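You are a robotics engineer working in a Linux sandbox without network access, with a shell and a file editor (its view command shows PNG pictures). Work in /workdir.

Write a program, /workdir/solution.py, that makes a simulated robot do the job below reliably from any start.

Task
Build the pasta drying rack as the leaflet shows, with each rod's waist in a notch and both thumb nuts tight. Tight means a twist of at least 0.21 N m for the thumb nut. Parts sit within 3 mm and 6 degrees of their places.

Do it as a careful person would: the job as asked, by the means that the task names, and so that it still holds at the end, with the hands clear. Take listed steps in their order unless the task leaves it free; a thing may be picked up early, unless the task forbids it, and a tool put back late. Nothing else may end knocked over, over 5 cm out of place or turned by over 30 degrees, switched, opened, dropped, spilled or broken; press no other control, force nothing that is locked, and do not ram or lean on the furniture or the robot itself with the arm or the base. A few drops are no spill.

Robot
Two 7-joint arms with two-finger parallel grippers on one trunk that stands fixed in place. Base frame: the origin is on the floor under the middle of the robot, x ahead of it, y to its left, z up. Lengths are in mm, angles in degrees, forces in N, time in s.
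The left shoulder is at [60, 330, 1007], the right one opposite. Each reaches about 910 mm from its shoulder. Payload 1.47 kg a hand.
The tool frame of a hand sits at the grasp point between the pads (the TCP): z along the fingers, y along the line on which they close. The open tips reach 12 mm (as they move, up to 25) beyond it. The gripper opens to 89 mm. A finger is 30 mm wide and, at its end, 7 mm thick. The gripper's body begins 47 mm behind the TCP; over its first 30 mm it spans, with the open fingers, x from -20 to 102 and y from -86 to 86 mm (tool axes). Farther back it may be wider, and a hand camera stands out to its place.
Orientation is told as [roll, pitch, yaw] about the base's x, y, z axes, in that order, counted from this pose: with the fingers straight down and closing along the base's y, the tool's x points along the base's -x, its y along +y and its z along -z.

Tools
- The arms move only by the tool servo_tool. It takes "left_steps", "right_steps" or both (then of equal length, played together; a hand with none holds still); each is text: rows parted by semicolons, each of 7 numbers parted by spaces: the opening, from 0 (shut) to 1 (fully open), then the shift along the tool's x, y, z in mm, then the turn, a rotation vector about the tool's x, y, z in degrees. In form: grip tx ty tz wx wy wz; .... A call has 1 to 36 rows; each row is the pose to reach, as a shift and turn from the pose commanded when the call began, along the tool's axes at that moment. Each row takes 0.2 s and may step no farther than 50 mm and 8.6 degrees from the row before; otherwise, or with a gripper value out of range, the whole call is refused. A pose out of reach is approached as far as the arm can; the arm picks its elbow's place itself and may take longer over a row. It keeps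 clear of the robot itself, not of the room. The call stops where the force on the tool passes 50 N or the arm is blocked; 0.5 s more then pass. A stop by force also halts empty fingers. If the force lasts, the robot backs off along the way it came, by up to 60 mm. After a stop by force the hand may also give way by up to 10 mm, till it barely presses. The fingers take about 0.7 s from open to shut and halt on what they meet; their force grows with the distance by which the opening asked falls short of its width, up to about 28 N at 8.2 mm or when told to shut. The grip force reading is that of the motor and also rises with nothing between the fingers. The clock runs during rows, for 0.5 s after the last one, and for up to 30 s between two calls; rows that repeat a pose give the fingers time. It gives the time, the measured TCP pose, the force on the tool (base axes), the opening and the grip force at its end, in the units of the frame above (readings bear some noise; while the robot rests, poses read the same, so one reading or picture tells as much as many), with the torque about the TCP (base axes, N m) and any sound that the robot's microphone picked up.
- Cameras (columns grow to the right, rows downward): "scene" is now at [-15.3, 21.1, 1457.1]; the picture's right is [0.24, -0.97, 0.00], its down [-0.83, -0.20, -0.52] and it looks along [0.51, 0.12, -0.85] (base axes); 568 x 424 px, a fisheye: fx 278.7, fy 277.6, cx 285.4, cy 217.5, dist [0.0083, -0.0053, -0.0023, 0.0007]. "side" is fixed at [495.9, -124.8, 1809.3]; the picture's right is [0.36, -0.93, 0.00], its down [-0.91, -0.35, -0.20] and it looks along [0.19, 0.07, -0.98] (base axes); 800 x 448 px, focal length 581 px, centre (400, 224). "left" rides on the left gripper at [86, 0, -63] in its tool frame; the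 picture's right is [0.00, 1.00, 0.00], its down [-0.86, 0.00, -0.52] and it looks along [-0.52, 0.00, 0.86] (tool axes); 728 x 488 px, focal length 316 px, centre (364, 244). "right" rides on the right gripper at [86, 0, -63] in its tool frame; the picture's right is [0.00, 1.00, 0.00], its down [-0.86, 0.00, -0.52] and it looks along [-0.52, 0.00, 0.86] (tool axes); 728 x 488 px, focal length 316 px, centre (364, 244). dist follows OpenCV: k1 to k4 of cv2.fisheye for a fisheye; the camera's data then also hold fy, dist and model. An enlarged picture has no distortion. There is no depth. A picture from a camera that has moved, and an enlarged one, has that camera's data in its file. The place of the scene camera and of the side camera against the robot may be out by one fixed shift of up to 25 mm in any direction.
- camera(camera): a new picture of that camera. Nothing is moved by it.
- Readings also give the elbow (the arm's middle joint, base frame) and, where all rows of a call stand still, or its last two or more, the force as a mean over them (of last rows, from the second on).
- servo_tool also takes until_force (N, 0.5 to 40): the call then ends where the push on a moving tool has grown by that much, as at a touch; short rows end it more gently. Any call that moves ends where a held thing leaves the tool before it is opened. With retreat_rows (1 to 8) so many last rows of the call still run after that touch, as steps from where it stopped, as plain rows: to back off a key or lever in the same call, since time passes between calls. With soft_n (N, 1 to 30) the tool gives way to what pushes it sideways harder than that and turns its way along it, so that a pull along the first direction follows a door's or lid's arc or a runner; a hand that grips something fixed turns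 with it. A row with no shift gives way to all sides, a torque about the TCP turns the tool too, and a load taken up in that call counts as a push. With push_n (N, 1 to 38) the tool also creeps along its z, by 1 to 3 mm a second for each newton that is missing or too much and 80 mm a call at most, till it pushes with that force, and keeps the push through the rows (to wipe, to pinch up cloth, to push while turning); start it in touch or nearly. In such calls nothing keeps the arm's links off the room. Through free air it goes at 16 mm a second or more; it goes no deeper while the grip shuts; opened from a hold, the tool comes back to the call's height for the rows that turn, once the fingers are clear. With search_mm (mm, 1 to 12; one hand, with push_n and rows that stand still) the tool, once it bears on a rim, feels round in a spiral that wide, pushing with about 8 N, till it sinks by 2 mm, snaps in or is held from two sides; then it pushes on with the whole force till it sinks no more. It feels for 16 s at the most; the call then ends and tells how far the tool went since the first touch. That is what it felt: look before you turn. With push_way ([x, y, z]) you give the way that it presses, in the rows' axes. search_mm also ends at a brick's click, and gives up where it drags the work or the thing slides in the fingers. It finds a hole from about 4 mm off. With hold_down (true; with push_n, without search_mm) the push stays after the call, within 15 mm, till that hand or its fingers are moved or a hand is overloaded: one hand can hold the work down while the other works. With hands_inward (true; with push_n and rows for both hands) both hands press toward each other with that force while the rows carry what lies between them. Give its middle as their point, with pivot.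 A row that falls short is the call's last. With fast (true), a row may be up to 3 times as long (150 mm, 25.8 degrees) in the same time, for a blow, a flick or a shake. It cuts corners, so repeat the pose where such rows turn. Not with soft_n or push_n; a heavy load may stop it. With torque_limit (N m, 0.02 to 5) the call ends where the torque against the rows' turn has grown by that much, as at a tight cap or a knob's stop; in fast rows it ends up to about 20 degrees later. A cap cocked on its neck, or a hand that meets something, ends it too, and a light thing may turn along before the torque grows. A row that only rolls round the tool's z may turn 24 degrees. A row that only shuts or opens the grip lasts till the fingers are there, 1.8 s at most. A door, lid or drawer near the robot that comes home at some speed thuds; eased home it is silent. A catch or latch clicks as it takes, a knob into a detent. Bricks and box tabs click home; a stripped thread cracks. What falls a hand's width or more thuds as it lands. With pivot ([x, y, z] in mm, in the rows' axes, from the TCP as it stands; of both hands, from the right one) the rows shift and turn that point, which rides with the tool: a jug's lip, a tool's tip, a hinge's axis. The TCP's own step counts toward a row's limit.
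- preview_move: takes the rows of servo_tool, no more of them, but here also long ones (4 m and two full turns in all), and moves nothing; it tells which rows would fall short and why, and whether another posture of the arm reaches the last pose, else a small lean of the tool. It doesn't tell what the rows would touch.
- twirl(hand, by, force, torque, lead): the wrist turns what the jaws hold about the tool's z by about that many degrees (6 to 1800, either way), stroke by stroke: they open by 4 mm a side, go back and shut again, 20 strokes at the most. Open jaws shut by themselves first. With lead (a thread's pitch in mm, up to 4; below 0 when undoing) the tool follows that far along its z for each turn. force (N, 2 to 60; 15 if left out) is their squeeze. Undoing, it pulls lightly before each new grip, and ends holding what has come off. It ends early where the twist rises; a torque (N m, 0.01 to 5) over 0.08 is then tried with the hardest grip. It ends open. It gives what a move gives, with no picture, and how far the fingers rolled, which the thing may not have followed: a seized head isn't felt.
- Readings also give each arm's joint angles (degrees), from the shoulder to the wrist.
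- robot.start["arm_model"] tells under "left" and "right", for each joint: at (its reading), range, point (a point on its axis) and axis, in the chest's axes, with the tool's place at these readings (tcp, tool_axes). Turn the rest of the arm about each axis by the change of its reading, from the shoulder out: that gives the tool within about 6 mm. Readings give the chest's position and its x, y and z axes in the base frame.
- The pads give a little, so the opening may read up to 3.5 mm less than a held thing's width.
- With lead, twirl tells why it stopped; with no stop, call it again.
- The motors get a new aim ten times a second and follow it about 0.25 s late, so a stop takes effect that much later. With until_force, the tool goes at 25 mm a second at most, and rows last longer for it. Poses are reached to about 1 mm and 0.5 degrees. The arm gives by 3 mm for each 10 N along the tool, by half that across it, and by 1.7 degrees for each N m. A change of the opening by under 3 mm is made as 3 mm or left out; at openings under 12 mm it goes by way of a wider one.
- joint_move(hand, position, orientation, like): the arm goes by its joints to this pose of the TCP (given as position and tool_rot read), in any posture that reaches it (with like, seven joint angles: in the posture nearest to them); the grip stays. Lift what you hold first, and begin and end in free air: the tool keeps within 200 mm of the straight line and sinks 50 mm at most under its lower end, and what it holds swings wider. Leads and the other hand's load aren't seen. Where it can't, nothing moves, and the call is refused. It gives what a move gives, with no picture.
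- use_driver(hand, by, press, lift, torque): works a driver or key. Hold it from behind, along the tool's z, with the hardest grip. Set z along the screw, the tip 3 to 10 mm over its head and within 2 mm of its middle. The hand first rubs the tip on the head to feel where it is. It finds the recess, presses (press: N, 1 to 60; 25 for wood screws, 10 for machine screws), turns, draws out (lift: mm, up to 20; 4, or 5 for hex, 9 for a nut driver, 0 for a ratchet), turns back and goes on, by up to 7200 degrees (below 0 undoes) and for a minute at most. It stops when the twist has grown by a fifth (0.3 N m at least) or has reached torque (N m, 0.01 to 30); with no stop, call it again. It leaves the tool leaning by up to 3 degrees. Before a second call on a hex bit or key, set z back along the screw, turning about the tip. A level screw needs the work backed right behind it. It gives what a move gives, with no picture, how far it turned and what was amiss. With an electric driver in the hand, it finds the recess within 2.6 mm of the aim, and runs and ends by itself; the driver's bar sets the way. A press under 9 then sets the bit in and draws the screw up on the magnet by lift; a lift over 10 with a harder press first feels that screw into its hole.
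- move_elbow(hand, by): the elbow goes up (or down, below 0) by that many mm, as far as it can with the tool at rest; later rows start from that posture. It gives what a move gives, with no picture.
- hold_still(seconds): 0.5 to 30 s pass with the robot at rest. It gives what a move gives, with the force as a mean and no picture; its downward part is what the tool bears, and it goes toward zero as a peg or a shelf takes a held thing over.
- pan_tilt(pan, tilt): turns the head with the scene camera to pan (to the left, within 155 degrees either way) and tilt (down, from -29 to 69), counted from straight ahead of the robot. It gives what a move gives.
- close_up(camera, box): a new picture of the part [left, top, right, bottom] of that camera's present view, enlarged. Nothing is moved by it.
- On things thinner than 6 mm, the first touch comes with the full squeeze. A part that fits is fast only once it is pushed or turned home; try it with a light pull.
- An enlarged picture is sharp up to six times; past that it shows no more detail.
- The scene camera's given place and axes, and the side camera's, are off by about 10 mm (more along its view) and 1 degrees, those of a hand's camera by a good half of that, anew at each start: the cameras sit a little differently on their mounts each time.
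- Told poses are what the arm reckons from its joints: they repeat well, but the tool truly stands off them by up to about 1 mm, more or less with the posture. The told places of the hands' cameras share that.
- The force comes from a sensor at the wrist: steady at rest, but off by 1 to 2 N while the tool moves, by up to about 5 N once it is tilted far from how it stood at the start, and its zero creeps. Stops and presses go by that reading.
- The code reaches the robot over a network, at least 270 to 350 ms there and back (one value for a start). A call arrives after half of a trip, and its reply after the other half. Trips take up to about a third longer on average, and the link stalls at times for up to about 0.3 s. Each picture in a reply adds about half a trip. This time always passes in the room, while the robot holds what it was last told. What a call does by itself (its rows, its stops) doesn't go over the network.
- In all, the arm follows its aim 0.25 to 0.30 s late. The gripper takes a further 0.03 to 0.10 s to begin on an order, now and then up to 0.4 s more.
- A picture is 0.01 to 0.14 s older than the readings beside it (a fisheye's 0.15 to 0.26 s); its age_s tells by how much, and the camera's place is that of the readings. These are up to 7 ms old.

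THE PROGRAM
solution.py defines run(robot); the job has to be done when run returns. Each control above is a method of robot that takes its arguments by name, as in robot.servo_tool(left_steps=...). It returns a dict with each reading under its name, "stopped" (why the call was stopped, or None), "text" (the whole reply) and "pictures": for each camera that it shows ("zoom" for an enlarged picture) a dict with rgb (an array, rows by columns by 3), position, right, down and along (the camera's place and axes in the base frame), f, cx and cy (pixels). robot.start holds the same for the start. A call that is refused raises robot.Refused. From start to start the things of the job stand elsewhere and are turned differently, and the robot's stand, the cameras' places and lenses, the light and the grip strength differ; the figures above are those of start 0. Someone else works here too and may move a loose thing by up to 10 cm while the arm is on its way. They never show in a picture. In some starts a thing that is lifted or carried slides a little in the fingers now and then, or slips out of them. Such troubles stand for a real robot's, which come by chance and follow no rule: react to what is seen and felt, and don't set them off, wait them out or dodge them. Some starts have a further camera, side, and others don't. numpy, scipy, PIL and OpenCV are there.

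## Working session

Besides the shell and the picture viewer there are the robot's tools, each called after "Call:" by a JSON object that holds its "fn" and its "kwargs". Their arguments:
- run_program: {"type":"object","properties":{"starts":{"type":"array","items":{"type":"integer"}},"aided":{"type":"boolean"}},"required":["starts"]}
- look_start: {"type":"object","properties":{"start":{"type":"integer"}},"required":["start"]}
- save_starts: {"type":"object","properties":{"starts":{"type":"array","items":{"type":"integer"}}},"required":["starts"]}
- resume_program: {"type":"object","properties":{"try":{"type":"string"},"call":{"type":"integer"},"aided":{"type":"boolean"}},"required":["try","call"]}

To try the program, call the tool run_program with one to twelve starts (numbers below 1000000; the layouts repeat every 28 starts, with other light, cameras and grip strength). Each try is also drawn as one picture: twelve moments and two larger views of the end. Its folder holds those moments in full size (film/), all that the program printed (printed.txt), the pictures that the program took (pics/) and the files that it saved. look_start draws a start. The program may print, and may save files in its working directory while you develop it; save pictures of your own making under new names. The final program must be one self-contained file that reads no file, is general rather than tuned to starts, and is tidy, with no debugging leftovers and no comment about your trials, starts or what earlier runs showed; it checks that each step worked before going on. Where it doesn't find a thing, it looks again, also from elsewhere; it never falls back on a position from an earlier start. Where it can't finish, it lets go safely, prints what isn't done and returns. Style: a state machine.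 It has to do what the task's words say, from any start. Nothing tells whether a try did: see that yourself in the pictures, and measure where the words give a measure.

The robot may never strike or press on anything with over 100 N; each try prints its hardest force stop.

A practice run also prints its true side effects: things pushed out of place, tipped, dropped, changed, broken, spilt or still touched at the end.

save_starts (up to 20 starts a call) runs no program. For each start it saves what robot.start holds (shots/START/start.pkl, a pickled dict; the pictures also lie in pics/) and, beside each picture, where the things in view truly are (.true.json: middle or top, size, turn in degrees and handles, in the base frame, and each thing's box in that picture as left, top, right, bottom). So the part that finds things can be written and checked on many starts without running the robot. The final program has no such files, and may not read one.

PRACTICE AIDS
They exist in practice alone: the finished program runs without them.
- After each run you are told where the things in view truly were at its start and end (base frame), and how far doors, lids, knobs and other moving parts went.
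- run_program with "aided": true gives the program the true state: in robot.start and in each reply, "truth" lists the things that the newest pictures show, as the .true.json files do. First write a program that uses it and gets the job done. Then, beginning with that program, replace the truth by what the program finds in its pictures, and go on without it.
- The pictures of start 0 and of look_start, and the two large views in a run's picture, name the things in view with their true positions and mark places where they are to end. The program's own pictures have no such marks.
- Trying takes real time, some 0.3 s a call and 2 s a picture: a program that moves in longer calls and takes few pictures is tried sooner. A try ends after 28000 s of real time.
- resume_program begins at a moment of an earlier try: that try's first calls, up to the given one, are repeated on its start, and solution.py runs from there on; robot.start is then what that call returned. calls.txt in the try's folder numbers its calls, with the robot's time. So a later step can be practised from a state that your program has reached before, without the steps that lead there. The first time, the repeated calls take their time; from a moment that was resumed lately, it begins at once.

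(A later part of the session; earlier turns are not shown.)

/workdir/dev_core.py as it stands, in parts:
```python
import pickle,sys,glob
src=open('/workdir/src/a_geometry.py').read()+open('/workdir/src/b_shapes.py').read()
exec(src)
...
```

View /workdir/v/a.png

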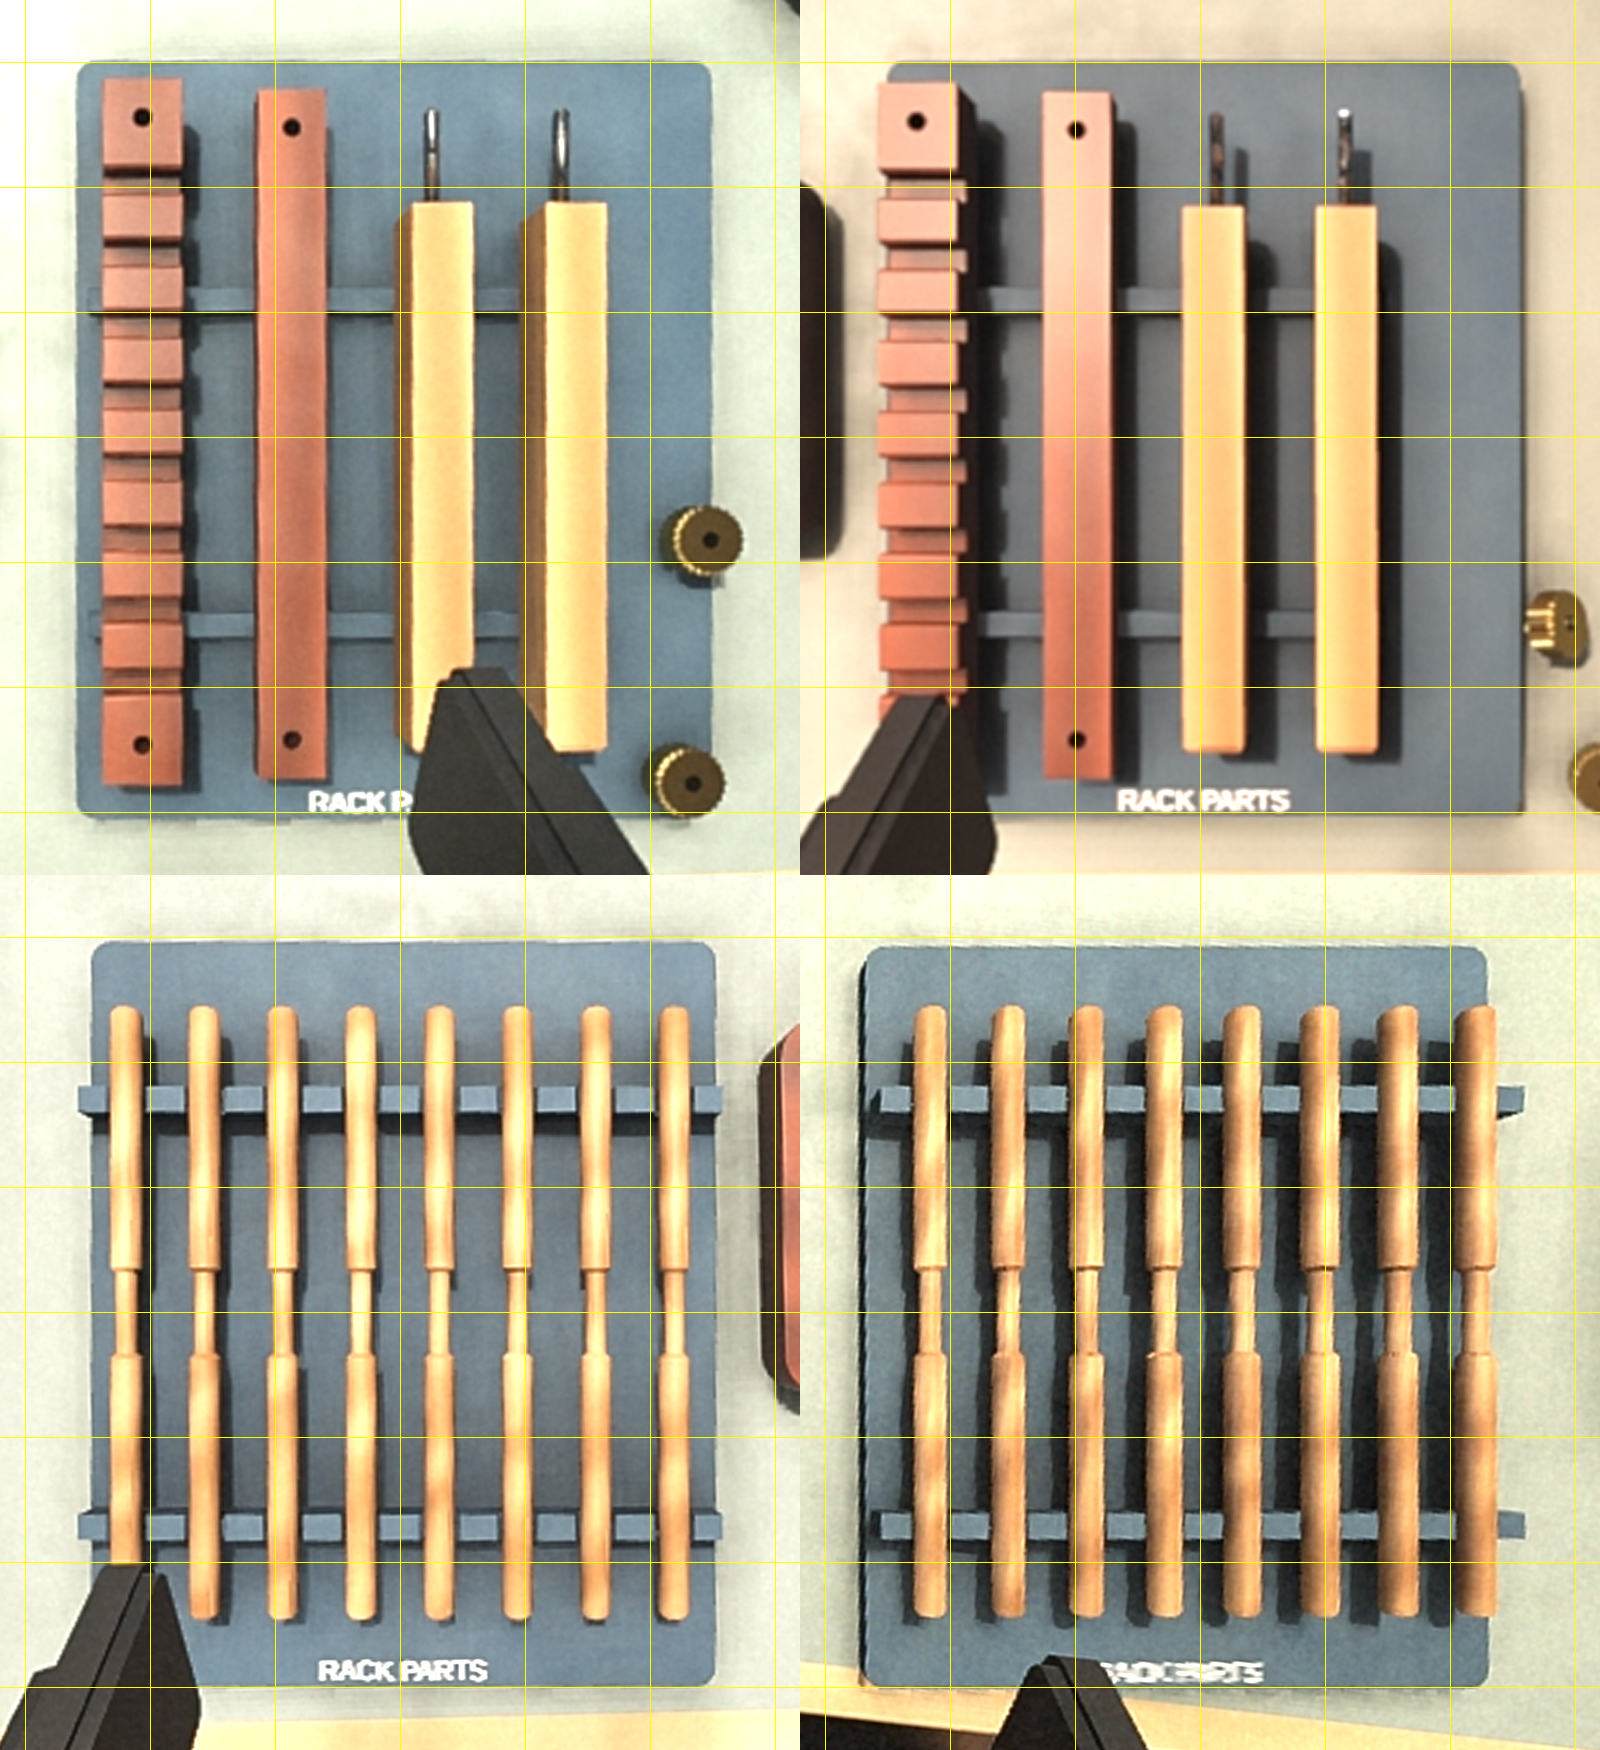

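```bash
cd /workdir && cp src/a_geometry.py src/old_a.py && cp src/b_shapes.py src/old_b.py && sed -i "s#src/a_geometry.py#src/old_a.py#; s#src/b_shapes.py#src/old_b.py#" dev_core.py && mkdir -p old && mv src/e?.py src/x_lib.py old/ 
cat > src/a_geometry.py <<'E'
"""Builds the pasta drying rack: posts, beam, rods, clamp rail and thumb nuts, in the leaflet's order.

The hands' cameras find the parts by fitting their known edges to the pictures. A planner picks a hand,
a grasp and a free path for each part, and sets a part down anew where no grasp leads to its place.
A state machine runs the steps, checks each one, and surveys the table again after any setback.
Lengths are in mm, angles in degrees, and poses are 4x4 matrices in the robot's base frame.
"""

from itertools import product

import cv2
import numpy as np
from scipy.spatial.transform import Rotation

X, Y, Z = np.eye(3)
SAME = np.eye(4)


class Setback(Exception):
    """A step did not work."""


# ================================================================ geometry

def length(vectors):
    return np.linalg.norm(vectors, axis=-1)


def dot(a, b):
    return np.sum(a * b, axis=-1)


def unit(vectors):
    return vectors / np.maximum(length(vectors), 1e-9)[..., None]


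def across(vectors, axes):
    """The direction of each vector once its share along the axis is taken away."""
    return unit(vectors - dot(vectors, axes)[..., None] * axes)


def angle_between(a, b):
    return np.degrees(np.arccos(np.clip(dot(unit(a), unit(b)), -1, 1)))


def bearing(vectors):
    return np.degrees(np.arctan2(vectors[..., 1], vectors[..., 0]))


def wrap(degrees, period=360.0):
    return (degrees + period / 2) % period - period / 2


def ramp(value, zero, one):
    return np.clip((value - zero) / (one - zero), 0, 1)


def shift(vectors):
    poses = np.tile(SAME, np.shape(vectors)[:-1] + (1, 1))
    poses[..., :3, 3] = vectors
    return poses


def spin(vectors):
    """The poses of rotation vectors."""
    poses = np.tile(SAME, np.shape(vectors)[:-1] + (1, 1))
    turns = Rotation.from_rotvec(np.reshape(vectors, (-1, 3)), degrees=True)
    poses[..., :3, :3] = turns.as_matrix().reshape(poses[..., :3, :3].shape)
    return poses


def turn(axis, degrees):
    return spin(np.multiply.outer(degrees, axis))


def rotation_vector(poses):
    return Rotation.from_matrix(poses[..., :3, :3]).as_rotvec(degrees=True)


def frame(x, z, origin=(0, 0, 0)):
    """The pose with this x axis, and with its z axis as near to the given one as can be."""
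    x = unit(np.asarray(x, float))
    z = across(np.asarray(z, float), x)
    pose = shift(origin)
    pose[:3, :3] = np.stack([x, np.cross(z, x), z], 1)
    return pose


def inverse(poses):
    return np.linalg.inv(poses)


def place(poses):
    return poses[..., :3, 3]


def axis(poses, index):
    return poses[..., :3, index]


def carry(pose, points):
    return points @ pose[:3, :3].T + pose[:3, 3]


class Boxes:
    """A set of boxes, by the poses of their middles and their half sizes."""

    FAR = 40.0

    def __init__(self, poses=(), halves=()):
        self.poses, self.halves = np.reshape(poses, (-1, 4, 4)), np.reshape(halves, (-1, 3))

    @staticmethod
    def spanning(*spans):
        """Boxes from their ranges along x, y and z."""
        spans = np.array(spans, float)
        return Boxes(shift(spans.mean(2)), np.abs(np.diff(spans)) / 2)

    def __add__(self, other):
        return Boxes(np.concatenate([self.poses, other.poses]), np.concatenate([self.halves, other.halves]))

    def at(self, poses):
        """A copy of the set at each of the poses."""
        poses = np.reshape(poses, (-1, 1, 4, 4))
        return Boxes(poses @ self.poses, np.tile(self.halves, (len(poses), 1)))

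    def grown(self, margin):
        return Boxes(self.poses, self.halves + margin)

    def corners(self):
        signs = np.array(list(product((-1, 1), repeat=3)))
        local = signs * self.halves[:, None]
        return np.einsum("nij,nkj->nki", self.poses[:, :3, :3], local) + place(self.poses)[:, None]

    def extents(self):
        return np.einsum("nij,nj->ni", np.abs(self.poses[:, :3, :3]), self.halves)

    def gap(self, other):
        """The least gap to another set, by separating axes: below zero where they overlap, FAR at most."""
        apart = np.abs(place(self.poses)[:, None] - place(other.poses)) - self.extents()[:, None] - other.extents()
        i, j = np.nonzero(apart.max(2) < self.FAR)
        if not len(i):
            return self.FAR
        back = self.poses[i, :3, :3].transpose(0, 2, 1)
        r = back @ other.poses[j, :3, :3]
        t = np.einsum("nij,nj->ni", back, place(other.poses)[j] - place(self.poses)[i])
        size, a, b = np.abs(r), self.halves[i], other.halves[j]
        one, two = [1, 2, 0], [2, 0, 1]
        own_faces = np.abs(t) - a - np.einsum("nij,nj->ni", size, b)
        other_faces = np.abs(np.einsum("nij,ni->nj", r, t)) - b - np.einsum("nij,ni->nj", size, a)
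        edges = (np.abs(t[:, two, None] * r[:, one] - t[:, one, None] * r[:, two])
                 - a[:, one, None] * size[:, two] - a[:, two, None] * size[:, one]
                 - b[:, None, one] * size[:, :, two] - b[:, None, two] * size[:, :, one] - 1e-3)
        edges /= np.sqrt(np.maximum(1 - r ** 2, 1e-12))
        gaps = np.hstack([own_faces, other_faces, edges.reshape(-1, 9), apart[i, j]]).max(1)
        return min(float(gaps.min()), self.FAR)

    def hide(self, eye, points):
        """Which of the points these boxes hide from the eye."""
        turns = self.poses[:, :3, :3]
        start = np.einsum("nji,nj->ni", turns, eye - place(self.poses))[:, None]
        rays = (points - eye) @ turns
        rays[np.abs(rays) < 1e-6] = 1e-6
        first, second = (-self.halves[:, None] - start) / rays, (self.halves[:, None] - start) / rays
        enter, leave = np.minimum(first, second).max(2), np.maximum(first, second).min(2)
        return ((enter < leave) & (leave > 0) & (enter < 1)).any(0)
E
cat > src/b_shapes.py <<'E'


# ================================================================ the shapes of things

TABLE_TOP = 740.0
STUD_OFFSET = 118.0     # from the rack's middle to a mortise, a stud or a hole
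MORTISE_HALF = 11.55
MORTISE_DEPTH = 22.0
STUD_TIP = 142.5        # from the middle of a post's wood
NOTCHES = 27.0 * (np.arange(8) - 3.5)

# An edge is a set of samples. Each is a row of its point, its tangent, the normals of its two faces,
# and 1 if the edge is sharp or 0 if it shows only as an outline.


def line_edge(start, end, normal_a, normal_b, sharp=1, spacing=3.0):
    start, end = np.array(start, float), np.array(end, float)
    count = max(2, int(length(end - start) / spacing))
    points = start + np.outer((np.arange(count) + 0.5) / count, end - start)
    return np.hstack([points, np.tile(np.r_[unit(end - start), unit(normal_a), unit(normal_b), sharp], (count, 1))])


def rectangle_edges(x_range, y_range, z, face=1, wall=1, trim=1.0, spacing=3.0):
    """The rim of a level rectangle: face is -1 for an underside, wall is -1 for an opening."""
    (x0, x1), (y0, y1) = x_range, y_range
    edges = []
    for sign, x, y in ((-1, x0, y0), (1, x1, y1)):
        edges.append(line_edge((x0 + trim, y, z), (x1 - trim, y, z), face * Z, wall * sign * Y, 1, spacing))
        edges.append(line_edge((x, y0 + trim, z), (x, y1 - trim, z), face * Z, wall * sign * X, 1, spacing / 2))
    return edges


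def spokes(along, count, phase=0.0):
    return turn(along, (np.arange(count) + phase) * 360 / count)[:, :3, :3] @ np.roll(along, 1)


def ring_edge(centre, facing, radius, wall=1, count=24):
    """The rim of a disc, or with wall -1 of a hole."""
    out = spokes(facing, count)
    return np.hstack([centre + radius * out, np.cross(facing, out), np.tile(facing, (count, 1)), wall * out,
                      np.ones((count, 1))])


def cylinder_edges(along, span, radius, spacing=3.0, sides=36):
    return [line_edge(span[0] * along + radius * out, span[1] * along + radius * out, before, after, 0, spacing)
            for out, before, after in zip(*(spokes(along, sides, phase) for phase in (0, -0.5, 0.5)))]


class Shape:
    """A kind of thing. Its x axis runs along it; the z axis of a nut, beam or rail points up in the rack."""

    def __init__(self, name, material, half, edges, extra=(), symmetries=(SAME,)):
        self.name, self.material, self.half = name, material, np.array(half, float)
        self.edges = np.vstack(edges)
        self.boxes = Boxes.spanning([(-h, h) for h in half], *extra)
        self.symmetries = np.reshape(symmetries, (-1, 4, 4))
        steps = [np.linspace(-0.6 * h, 0.6 * h, 3 + int(h / 10)) for h in half[:2]]
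        self.core = np.array([(x, y, 0) for x, y in product(*steps)])


def base_shape():
    edges = rectangle_edges((-140, 140), (-75, 75), 14, trim=20, spacing=5)
    for x in (-STUD_OFFSET, STUD_OFFSET):
        edges += rectangle_edges((x - MORTISE_HALF, x + MORTISE_HALF), (-MORTISE_HALF, MORTISE_HALF), 14,
                                 wall=-1, trim=2, spacing=2)
    return Shape("base", "dark", (140, 75, 14), edges)


def board_shape(name, ridges, y_range, top):
    edges = rectangle_edges((-155, 155), (-130, 130), 6, trim=12, spacing=8)
    return Shape(name, "board", (155, 130, 6), edges, [((x - 5, x + 5), y_range, (6, top)) for x in ridges])


def post_shape():
    edges = []
    for a, b in ((Y, Z), (Z, -Y), (-Y, -Z), (-Z, Y)):
        edges.append(line_edge(11 * (a + b) - 98 * X, 11 * (a + b) + 101 * X, a, b))
        edges.append(line_edge(11 * a - 9 * b + 102.5 * X, 11 * a + 9 * b + 102.5 * X, a, X, spacing=1.5))
        edges.append(line_edge(11 * a - 8 * b - 100.5 * X, 11 * a + 8 * b - 100.5 * X, a, a - X, spacing=2))
        edges.append(line_edge(9 * a - 8 * b - 102.5 * X, 9 * a + 8 * b - 102.5 * X, a - X, -X, spacing=2))
    stud = ((102.5, STUD_TIP), (-3, 3), (-3, 3))
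    return Shape("post", "light", (102.5, 11, 11), edges, [stud], turn(X, np.arange(4) * 90))


def hole_edges(half_height):
    return [ring_edge(x * X + half_height * up, up, 3.7, -1) for x in (-STUD_OFFSET, STUD_OFFSET) for up in (Z, -Z)]


def beam_shape():
    edges = rectangle_edges((-133, 133), (-15, 15), -10, face=-1) + hole_edges(10)
    for start, end in zip(np.r_[-133, NOTCHES + 6.0], np.r_[NOTCHES - 6.0, 133]):
        edges += rectangle_edges((start, end), (-15, 15), 10, trim=1.5)
    return Shape("beam", "dark", (133, 15, 10), edges, symmetries=turn(Z, [0, 180]))


def rail_shape():
    edges = hole_edges(6)
    for face in (1, -1):
        edges += rectangle_edges((-133, 133), (-13, 13), 6 * face, face)
    return Shape("rail", "dark", (133, 13, 6), edges, symmetries=turn(Z, [[0], [180]]) @ turn(X, [0, 180]))


def rod_shape():
    edges = cylinder_edges(X, (-15, 15), 4.0)
    for way in (X, -X):
        edges += cylinder_edges(way, (19, 117), 6.0, spacing=4)
        edges += [ring_edge(120 * way, way, 5.0), ring_edge(17.5 * way, -way, 6.0)]
    return Shape("rod", "light", (120, 6, 6), edges,
                 symmetries=turn(Z, [[0], [180]]) @ turn(X, np.arange(-40, 41, 10)))


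def nut_shape():
    """The origin is the middle of the knurl; the collar is below it."""
    edges = cylinder_edges(Z, (-5.5, 5.5), 13.7, spacing=1.5) + cylinder_edges(Z, (-9.5, -6.5), 8.0, spacing=1.5)
    edges += [ring_edge(6 * Z, Z, 13.5, count=48), ring_edge(-6 * Z, -Z, 13.5, count=48),
              ring_edge(-10 * Z, -Z, 8.0), ring_edge(6 * Z, Z, 3.2, -1), ring_edge(-10 * Z, -Z, 3.2, -1)]
    collar = ((-8, 8), (-8, 8), (-10, -6))
    return Shape("nut", "brass", (14, 14, 6), edges, [collar], turn(Z, np.arange(24) * 15))


BASE, POST, BEAM, RAIL, ROD, NUT = base_shape(), post_shape(), beam_shape(), rail_shape(), rod_shape(), nut_shape()
FRAME_BOARD = board_shape("frame board", (-75, 55), (-82, 125), 14)
ROD_BOARD = board_shape("rod board", (-85, 85), (-129, 129), 22)


class Thing:
    def __init__(self, shape, pose):
        self.shape, self.pose = shape, pose

    def boxes(self):
        return self.shape.boxes.at(self.pose)


def boxes_of(things):
    return sum((thing.boxes() for thing in things), Boxes())


# ================================================================ the gripper's shape

FULL_OPENING = 88.7
FINGER_HALF = 16.0
CAMERA_MOUNT = shift((86, 0, -63)) @ frame(Y, (-0.5173, 0, 0.8558))


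def fingertip(opening):
    """How far the fingertips reach beyond the TCP."""
    return np.sqrt(55.0 ** 2 - (opening / 2 - 8.9) ** 2) - 30.0


def finger_boxes(opening):
    y, z = opening / 2, fingertip(opening)
    pieces = ((FINGER_HALF, 0, 7, 38, 0), (9, 7, 14, 40, 15), (19, 3, 30, 75, 39))
    return Boxes.spanning(*[((-half, half), (side * (y + inner), side * (y + outer)), (z - back, z - front))
                            for half, inner, outer, back, front in pieces for side in (-1, 1)])


def body_boxes(opening):
    links = max(opening / 2 + 42, 60)
    return Boxes.spanning(((-20, 20), (-links, links), (-100, -47)),
                          ((-40, 40), (-45, 45), (-170, -80)),
                          ((-58, -40), (-18, 18), (-130, -80)),
                          ((-47, 47), (-47, 47), (-250, -170)))


CAMERA_BOX = Boxes.spanning(((40, 104), (-25, 25), (-115, -45)))


def open_fingers_shape():
    """The outline of the open fingers as their camera sees it, in the tool frame."""
    lines = (((16.4, -51.1, -6.9), (16.6, -50.88, 5.98)), ((8.54, -57.96, -24.41), (8.65, -57.75, -4.56)),
             ((15.99, -50.39, 8.97), (15.49, -46.57, 9.46)), ((9.86, -44.38, 9.86), (-10.3, -44.33, 9.73)),
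             ((-14.09, -44.32, 5.53), (-14.09, -44.29, -24.3)), ((5.99, -73.13, -40.94), (7.62, -65.85, -35.93)),
             ((13.95, -61.16, -34.91), (14.86, -58.71, -31.04)), ((12.2, -59.24, -28.72), (15.91, -54.36, -29.92)))
    edges = []
    for line, side in product(lines, (1, -1)):
        start, end = np.array(line) * (1, side, 1)
        eye = across(place(CAMERA_MOUNT) - start, unit(end - start))
        out = side * np.cross(eye, unit(end - start))
        edges.append(line_edge(start, end, out + eye, out - eye, 0, length(end - start) / 12))
    return Shape("fingers", "black", (16, 58, 12), edges)


OPEN_FINGERS = open_fingers_shape()
E
cat > src/c_vision.py <<'E'


# ================================================================ vision

def sample(image, pixels, smooth=cv2.INTER_LINEAR):
    pixels = pixels.astype(np.float32)
    return cv2.remap(image, pixels[..., 0], pixels[..., 1], smooth, borderMode=cv2.BORDER_REPLICATE)


def table_colour(pictures):
    """The colour that a camera gives the grey table top, which serves as its white."""
    pixels = np.vstack([picture["rgb"][:300:4, ::4].reshape(-1, 3) for picture in pictures]).astype(float)
    level = pixels.mean(1)
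    return np.median(pixels[(level > np.percentile(level, 55)) & (np.ptp(pixels, axis=1) < 0.3 * level)], 0)


class View:
    """A picture, the pose that it was taken from, and the material that each pixel shows."""

    def __init__(self, picture, pose, white, in_the_way=Boxes()):
        self.pose, self.in_the_way = pose, in_the_way
        self.focal, self.centre = picture["f"], np.array([picture["cx"], picture["cy"]]) - 0.5
        self.image = cv2.GaussianBlur(picture["rgb"].astype(np.float32), (0, 0), 0.7)
        shade = (self.image / white).astype(np.float32)
        red, green, blue = np.moveaxis(np.log(shade + 0.04), 2, 0)
        level, warmth = shade.mean(2), red - blue
        hue = (green - blue) / np.maximum(warmth, 1e-3)
        grey = ramp(np.abs(warmth), 0.14, 0.07)
        self.materials = {
            "dark": ramp(warmth, 0.1, 0.22) * ramp(hue, 0.47, 0.37),
            "light": ramp(warmth, 0.15, 0.3) * ramp(hue, 0.35, 0.45) * ramp(hue, 0.72, 0.62),
            "brass": ramp(warmth, 0.12, 0.25) * ramp(hue, 0.56, 0.66),
            "board": ramp(warmth, -0.06, -0.14) * ramp(warmth, -0.7, -0.5),
            "table": grey * ramp(level, 0.3, 0.45),
            "black": ramp(level, 0.42, 0.3),
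        }

    def local(self, points):
        return (points - place(self.pose)) @ self.pose[:3, :3]

    def project(self, points):
        local = self.local(points)
        return self.centre + self.focal * local[..., :2] / np.maximum(local[..., 2:], 1.0)

    def within(self, points):
        pixels = self.project(points)
        return (self.local(points)[..., 2] > 10) & np.all((pixels > 3) & (pixels < 2 * self.size() - 3), axis=-1)

    def size(self):
        return np.array(self.image.shape[1::-1]) / 2

    def sees(self, points, others):
        seen = self.within(points)
        seen[seen] = ~(self.in_the_way + others.grown(-0.8)).hide(place(self.pose), points[seen])
        return seen

    def covered(self, boxes):
        """The pixels that some boxes cover."""
        mask = np.zeros(self.image.shape[:2], np.float32)
        for corners in boxes.corners():
            if (self.local(corners)[:, 2] > 5).all():
                cv2.fillConvexPoly(mask, cv2.convexHull(self.project(corners).round().astype(np.int32)), 1.0)
        return mask


class EdgeEvidence:
    """For each sample of a thing's edges that a view can see: the picture's edges near it, and how well they suit."""

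    def __init__(self, view, shape, pose, others, reach):
        points = carry(pose, shape.edges[:, :3])
        tangent, face_a, face_b = (shape.edges[:, i:i + 3] @ pose[:3, :3].T for i in (3, 6, 9))
        eye = place(view.pose) - points
        front_a, front_b = dot(eye, face_a) > 0, dot(eye, face_b) > 0
        outline = front_a != front_b
        shown = outline | (front_a & (shape.edges[:, 12] > 0))
        shown[shown] = view.sees(points[shown], others)
        self.count = int(shown.sum())
        if not self.count:
            return
        self.points, tangent, face_a, face_b, outline, front_a = (
            column[shown] for column in (points, tangent, face_a, face_b, outline, front_a))

        # The normal in the picture points off the thing at an outline, and off the upper face at an inner edge.
        a_first = (face_a[:, 2] >= face_b[:, 2])[:, None]
        inner = across(np.where(a_first, face_b, face_a), np.where(a_first, face_a, face_b))
        outward = np.where(outline[:, None], face_a + face_b, inner)
        self.pixels = view.project(self.points)
        normal = unit(view.project(self.points + 0.1 * tangent) - self.pixels) @ ((0, 1), (-1, 0))
        normal *= np.sign(dot(view.project(self.points + 0.1 * outward) - self.pixels, normal))[:, None]
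        local = view.local(self.points)
        slope = np.c_[normal, -dot(normal, local[:, :2]) / local[:, 2]] * view.focal / local[:, 2:]
        self.slopes = slope @ view.pose[:3, :3].T

        self.reach = float(np.clip(reach * view.focal / np.median(local[:, 2]), 2.5, 40))
        steps = np.arange(-self.reach - 3, self.reach + 3.1, 0.5)
        profile = self.pixels[:, None] + steps[:, None] * normal[:, None]
        colour = sample(view.image, profile, cv2.INTER_CUBIC)
        material = sample(view.materials[shape.material], profile)
        change = length(colour[:, 2:] - colour[:, :-2])
        before, here, after = change[:, 3:-5], change[:, 4:-4], change[:, 5:-3]
        self.offsets = steps[5:-5] + 0.25 * (after - before) / np.maximum(2 * here - before - after, 1e-3)
        brighter = colour[:, 1:-9].sum(2) > colour[:, 9:-1].sum(2)
        sense = np.where(outline[:, None], 1 - 0.6 * material[:, 9:-1], np.where(brighter, 1.0, 0.4))
        peak = (here > before) & (here >= after)
        self.strengths = peak * here ** 2 / (here ** 2 + 10.0 ** 2) * (0.05 + 0.95 * material[:, 1:-9]) * sense

    def pull(self, moved, spread):
        """Where the edges near each sample draw it once it has moved so far, and how surely."""
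        weights = self.strengths * np.exp(-0.5 * ((self.offsets - moved[:, None]) / spread) ** 2)
        total = weights.sum(1)
        return dot(weights, self.offsets) / (total + 1e-9), total / (total + 0.15)


def fit(views, things, freedom, others=Boxes(), reach=8.0, basis=None):
    """The move that lays the things' edges, all together, on those in the views.

    freedom tells how far the move may go along and about the axes of basis, reach how far off an edge may be.
    """
    basis = shift(np.mean([place(thing.pose) for thing in things], 0)) if basis is None else basis
    stiffness = np.diag(1 / np.array(freedom, float) ** 2)
    total, move = np.zeros(6), SAME
    for radius in (reach, reach / 3, 0, 0):
        evidence = [EdgeEvidence(view, thing.shape, move @ thing.pose,
                                 others + boxes_of(t for t in things if t is not thing).at(move), radius)
                    for view in views for thing in things]
        evidence = [e for e in evidence if e.count]
        share = min(1.0, 60 / max(sum(e.count for e in evidence), 1))
        slopes = [np.hstack([e.slopes @ basis[:3, :3],
                             np.radians(np.cross(e.points - place(basis), e.slopes)) @ basis[:3, :3]])
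                  for e in evidence]
        step = np.zeros(6)
        for narrowed in np.linspace(0, 1, 8):
            matrix, vector = stiffness.copy(), -stiffness @ total
            for e, slope in zip(evidence, slopes):
                spread = (e.reach / 2) ** (1 - narrowed) * 0.6 ** narrowed
                aim, sureness = e.pull(slope @ step, spread)
                weighted = slope.T * sureness * share / min(spread, 2.0) ** 2
                matrix += weighted @ slope
                vector += weighted @ aim
            step = np.linalg.solve(matrix, vector)
        total += step
        move = basis @ shift(total[:3]) @ spin(total[3:]) @ inverse(basis)
    return move


def likeness(views, thing, others=Boxes()):
    """How well the views show the thing at its pose, from 0 to 1, by its edges and its material."""
    support, cover = [], []
    core = carry(thing.pose, thing.shape.core)
    for view in views:
        evidence = EdgeEvidence(view, thing.shape, thing.pose, others, 0)
        if evidence.count:
            support += list(evidence.pull(np.zeros(evidence.count), 0.9)[1])
        seen = core[view.sees(core, others)]
        if len(seen):
            cover += list(sample(view.materials[thing.shape.material], view.project(seen)[None])[0])
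    if len(support) < 12:
        return 0.0
    return float(np.mean(support) / 0.85 * (ramp(np.mean(cover), 0.1, 0.6) if cover else 1))


def calibrate(pictures, white):
    """Where a camera truly sits on its hand, from the outline of the open fingers in its pictures."""
    brightest = dict(pictures[0], rgb=np.max([picture["rgb"] for picture in pictures], 0))
    view = View(brightest, CAMERA_MOUNT, white)
    black = cv2.GaussianBlur(view.materials["black"], (0, 0), 3)
    points, out = OPEN_FINGERS.edges[::3, :3], unit(OPEN_FINGERS.edges[::3, 6:9] + OPEN_FINGERS.edges[::3, 9:12])
    offsets = np.array(list(product(np.arange(-18, 18.1, 1.5), repeat=3)))[:, None]
    contrast = sample(black, view.project(points - 1.5 * out + offsets)) - sample(
        black, view.project(points + 1.5 * out + offsets))
    fingers = Thing(OPEN_FINGERS, shift(offsets[contrast.mean(1).argmax(), 0]))
    for reach in (3.0, 1.0):
        fingers.pose = fit([view], [fingers], (10, 10, 10, 1, 1, 1), reach=reach, basis=CAMERA_MOUNT) @ fingers.pose
    evidence = EdgeEvidence(view, OPEN_FINGERS, fingers.pose, Boxes(), 0)
    if evidence.pull(np.zeros(evidence.count), 0.9)[1].mean() < 0.55:
        raise Setback("a camera does not show its fingers clearly")
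    return inverse(fingers.pose) @ CAMERA_MOUNT


class Chart:
    """The table as seen from straight above, put together from several views."""

    CELL = 2.0
    POINTS = np.stack(np.meshgrid(np.arange(420, 1000, CELL), np.arange(-1000, 650, CELL), [0.0], indexing="ij"),
                      -1)[:, :, 0]

    def __init__(self, views):
        self.views = views

    def layer(self, material, height, known=Boxes()):
        """How much each cell at that height looks like the material, and whether any view shows the cell."""
        points = self.POINTS + height * Z
        total, weight = np.zeros(points.shape[:2], np.float32), np.zeros(points.shape[:2], np.float32)
        for view in self.views:
            pixels = view.project(points)
            hidden = view.covered(view.in_the_way + known)
            hidden[-60:] = 1
            shown = view.within(points) * (1 - sample(hidden, pixels)) * unit(place(view.pose) - points)[..., 2] ** 4
            total += shown * sample(view.materials[material], pixels)
            weight += shown
        return total / np.maximum(weight, 1e-6), (weight > 1e-3).astype(np.float32)

    def candidates(self, shape, height, known, region, count):
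        """The level poses, best first, at which the shape's material fills its outline and ends there."""
        value, shown = self.layer(shape.material, height, known)
        span = int((np.hypot(*shape.half[:2]) + 12) / self.CELL)
        grid = np.stack(np.meshgrid(*[np.arange(-span, span + 1) * self.CELL] * 2, indexing="ij"), -1)
        best, best_yaw = np.full(value.shape, -1.0), np.zeros(value.shape)
        for yaw in [0] if shape is NUT else np.arange(-90, 90, 3.0 if shape.half[1] < 50 else 5.0):
            beyond = (np.abs(grid @ turn(Z, yaw)[:2, :2]) - shape.half[:2]).max(-1)
            beyond = length(grid) - 12 if shape is NUT else beyond
            inside, around = ramp(beyond, 1, -1), ramp(beyond, 2, 4) * ramp(beyond, 11, 9)
            filled = cv2.filter2D(value, -1, inside / inside.sum())
            seen = cv2.filter2D(shown, -1, inside / inside.sum())
            score = filled / np.maximum(seen, 0.6) - 0.8 * cv2.filter2D(value, -1, around / around.sum())
            best_yaw[score > best] = yaw
            best = np.maximum(best, score)
        peaks = np.argwhere((best == cv2.dilate(best, np.ones((9, 9)))) & (best > 0.25) & region)
        poses = []
        for i, j in sorted(peaks, key=lambda cell: -best[tuple(cell)]):
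            pose = shift(self.POINTS[i, j] + height * Z) @ turn(Z, best_yaw[i, j])
            if not any((np.abs(place(inverse(other) @ pose)[:2]) < shape.half[:2] + 2).all() for other in poses):
                poses.append(pose)
        return poses[:count]
E
cat > dev.py <<'E'
import pickle,sys,glob,time,json
for f in sorted(glob.glob('/workdir/src/[a-h]_*.py')): exec(compile(open(f).read(),f,'exec'))
def told_pose(read,h):
    T=shift(read[h+'_position']);T[:3,:3]=Rotation.from_euler('xyz',read[h+'_tool_rot'],degrees=True).as_matrix();return T@np.diag([-1.,1.,-1.,1.])
SH={'pasta rack base':BASE,'square post':POST,'notched beam':BEAM,'clamp rail':RAIL,'drying rod':ROD,'thumb nut':NUT,'rack rod board':ROD_BOARD,'rack frame board':FRAME_BOARD}
def truth_pose(t):
    yaw=t['yaw']+(90 if t['name'] in('square post','drying rod','rack rod board','rack frame board') else 0)
    T=shift(t['centre'])@turn(Z,yaw)
    if 'board' in t['name']:T[2,3]=746
    if t['name']=='thumb nut':T[2,3]+=2
    return T@shift((-20,0,0)) if t['name']=='square post' else T
def overlay(v,things,others=None,k=1):
    im=cv2.resize(np.clip(v.image,0,255).astype(np.uint8)[...,::-1],None,fx=k,fy=k,interpolation=cv2.INTER_CUBIC)
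    for t in things:
        o=boxes_of(x for x in (things if others is None else others) if x is not t)
        e=EdgeEvidence(v,t.shape,t.pose,o,0)
        if e.count:
            for p,g in zip(e.pixels,e.pull(np.zeros(e.count),.9)[1]): cv2.circle(im,tuple(((p+.5)*k).astype(int)),max(1,k//2),(0,255,0) if g>.5 else (0,0,255),-1)
    return im
def grid(ims,cols):
    ims=list(ims);ims+=[np.zeros_like(ims[0])]*(-len(ims)%cols)
    return np.vstack([np.hstack(ims[i:i+cols]) for i in range(0,len(ims),cols)])
def pp(T): return '%s x%s z%s'%(place(T).round(1),axis(T,0).round(3),axis(T,2).round(3))
np.set_printoptions(suppress=True,linewidth=200)
E
cat > t7.py <<'E'
from dev import *
ba=pickle.load(open('ba.pkl','rb'))
for st in (2,8,18,4):
  for h in ('right','left'):
    ds=[pickle.load(open(f,'rb')) for f in sorted(glob.glob(f'runs/010_start{st}/s_{h}_*.pkl'))]
    pics=[d['pic'] for d in ds];w=table_colour(pics);t=time.time()
    M=calibrate(pics,w);x=ba[st,h,'tool']['x'];B=CAMERA_MOUNT@shift(x[:3])@spin(x[3:6]);D=inverse(B)@M
    print(st,h,w,place(D).round(2),rotation_vector(D).round(2),round(time.time()-t,2))
# single start pictures
for st in range(28):
    d=pickle.load(open(f'shots/{st}/start.pkl','rb'));o=[]
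    for h in ('right','left'):
        p=d['pictures'][h]
        try:
            D=inverse(CAMERA_MOUNT)@calibrate([p],np.array([165,170,160.]));o+=[place(D).round(1),rotation_vector(D).round(1)]
        except Setback as e:o+=['fail']
    print(st,*o)
E
python3 t7.py
```

```text
2 right [176. 180. 162.] [ 0.28 -0.2   0.59] [ 0.08 -0.15  0.11] 0.39
2 left [180. 180. 166.] [-0.34 -3.35  2.1 ] [-2.14  0.14 -0.11] 0.28
8 right [160. 163. 145.] [-0.1   0.95 -0.86] [ 0.1  -0.09  0.  ] 0.25
8 left [174. 175. 153.] [-0.27  0.34  0.3 ] [0.02 0.17 0.01] 0.24
18 right [170. 156. 135.] [-3.05 -1.76 -0.01] [-1.09  1.14 -0.26] 0.25
18 left [182. 169. 145.] [-0.31 -2.64  1.64] [-1.9   0.05 -0.04] 0.26
4 right [171. 160. 140.] [-3.06 -0.78 -0.38] [-0.84  1.24 -0.35] 0.26
4 left [214. 200. 169.] [ 0.05 -2.82  1.49] [-1.95 -0.    0.01] 0.24
0 [ 1.7  3.1 -0.1] [-0.2 -0.1  0.5] [ 5.6 -0.4  0.6] [-0.1  0.1  0.2]
1 [-1.1 -3.3 -0.5] [-0.1 -0.3  0. ] [ 1.9 -2.2  9.9] [0.7 0.3 0. ]
2 [ 3.6  5.1 -8. ] [-0.5  0.1  0.7] [-6.  -4.4 -9.5] [ 0.2  0.4 -0.2]
3 [-1.5 -0.1  1. ] [ 0.2 -0.1  0.4] [ 0.1  7.2 -4.5] [ 0.2  0.1 -0.1]
4 [-0.6  1.5 -0.3] [-0.4 -0.5  0.5] [-0.4  4.4  4.6] [ 0.   1.1 -0. ]
5 [ 2.3 -0.7  2.7] [ 0.1 -0.6  0. ] [6.  0.4 4.5] [-0.1  0.5 -0.3]
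6 [-1.9 -6.4 -2.1] [0.7 0.1 0.2] [-3.  -1.9 -2.7] [0.2 0.5 0.3]
7 [-2.6  2.2 -1.7] [0.3 0.2 0.1] [ 4.7 -6.7 -0.4] [-0.7 -0.1 -0.7]
8 [-1.9  3.4 -4.4] [-0.  -0.8  0.4] [-6.  -0.3 -3. ] [ 0.   0.5 -0.1]
9 [ -4.2  -1.9 -12.4] [0.  0.2 0.5] [ 1.8 -1.  -3.2] [ 0.5  0.4 -0.6]
10 [-1.8  0.4 -5.9] [-0.2  0.2 -0.3] [-1.2 -0.  -9.2] [ 0.   0.5 -0.1]
11 [  3.4   0.9 -10.1] [-0.6 -0.5  0. ] [ 0.1  1.  -7.3] [ 0.7  0.3 -0.2]
12 [ 1.1  5.2 -5.8] [ 0.3 -0.6 -0.4] [-2.4  0.4  9.5] [1.2 0.1 0.1]
13 [-3.4 -0.5  1.2] [-0.9 -0.5  0.1] [  2.4  -4.6 -12.4] [-0.3  0.4 -0.1]
14 [-2.9  1.6  4.6] [ 0.2 -0.7 -0.1] [-1.1  3.4  1.3] [ 0.2  0.4 -0. ]
15 [-5.  -1.   5.2] [-0.2 -0.3 -0.7] [-4.   4.6  3.7] [-0.7  0.8 -0.4]
16 [ 1.   0.9 -5.9] [ 0.2 -0.3 -0.4] [-5.7 -0.6 -3.1] [-0.4  0.7 -0.3]
17 [-1.2  6.6 -3.5] [-0.6  0.6  0.1] [-1.1  0.6  3.2] [ 0.4  0.2 -0.4]
18 [  3.8  -2.6 -14.2] [-0.3 -0.1  0.2] [ 5.  -1.1  1.8] [-0.1 -0.1 -0.1]
19 [-3.9 -8.2  1.1] [ 0.4 -0.6 -0.7] [-1.9 -7.5  1.9] [-0.  -0.3  0.2]
20 [-3.   1.5 -6.6] [0.2 0.2 0.7] [-0.9  2.9  1.6] [0.7 0.9 0.3]
21 [4.5 3.7 5.3] [-0.3 -0.5  0.2] [-4.2 -5.7 -6.7] [ 0.4  0.4 -0.1]
22 [ 0.4 -1.8 -2.4] [-0.2 -0.1  0.4] [ 1.  -2.8 -8.9] [-0.5  0.8  0.1]
23 [ 3.7 -0.4 -3.4] [ 0.7  0.2 -0.1] [-2.3  0.2  1.1] [-0.3  0.5  0. ]
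24 [-1.4 -2.7 -6.7] [0.3 0.6 0. ] [ 3.  -2.4 -7.1] [-0.5  0.2  0.1]
25 [0.7 2.  2.8] [-0.1 -0.2  0.4] [-1.4 -2.1  4.7] [-0.2  0.6 -0.4]
26 [-2.4  1.1 -5.8] [ 0.5 -0.9 -0.5] [ 3.9  1.4 -9.4] [ 0.4  0.6 -0.7]
27 [3.7 3.4 1.7] [-0.1 -0.2 -0.2] [-4.8 -5.8 12.3] [-0.  -0.   0.4]
```

```bash
cd /workdir && cat > t8.py <<'E'
from dev import *
ims=[]
for st,h in ((2,'left'),(18,'right'),(4,'left'),(8,'right')):
    ds=[pickle.load(open(f,'rb')) for f in sorted(glob.glob(f'runs/010_start{st}/s_{h}_*.pkl'))]
    pics=[d['pic'] for d in ds];w=table_colour(pics)
    M=calibrate(pics,w);v=View(dict(pics[0],rgb=np.max([p['rgb'] for p in pics],0)),M,w)
    im=overlay(v,[Thing(OPEN_FINGERS,SAME)],k=2)[540:]
    m=cv2.resize((v.materials['black']*255).astype(np.uint8),None,fx=.6,fy=.6)[160:]
    im[:m.shape[0],510:510+m.shape[1]]=m[...,None];ims.append(im)
cv2.imwrite('v/a.png',grid(ims,1))
E
python3 t8.py
```

```text
(no output)
```

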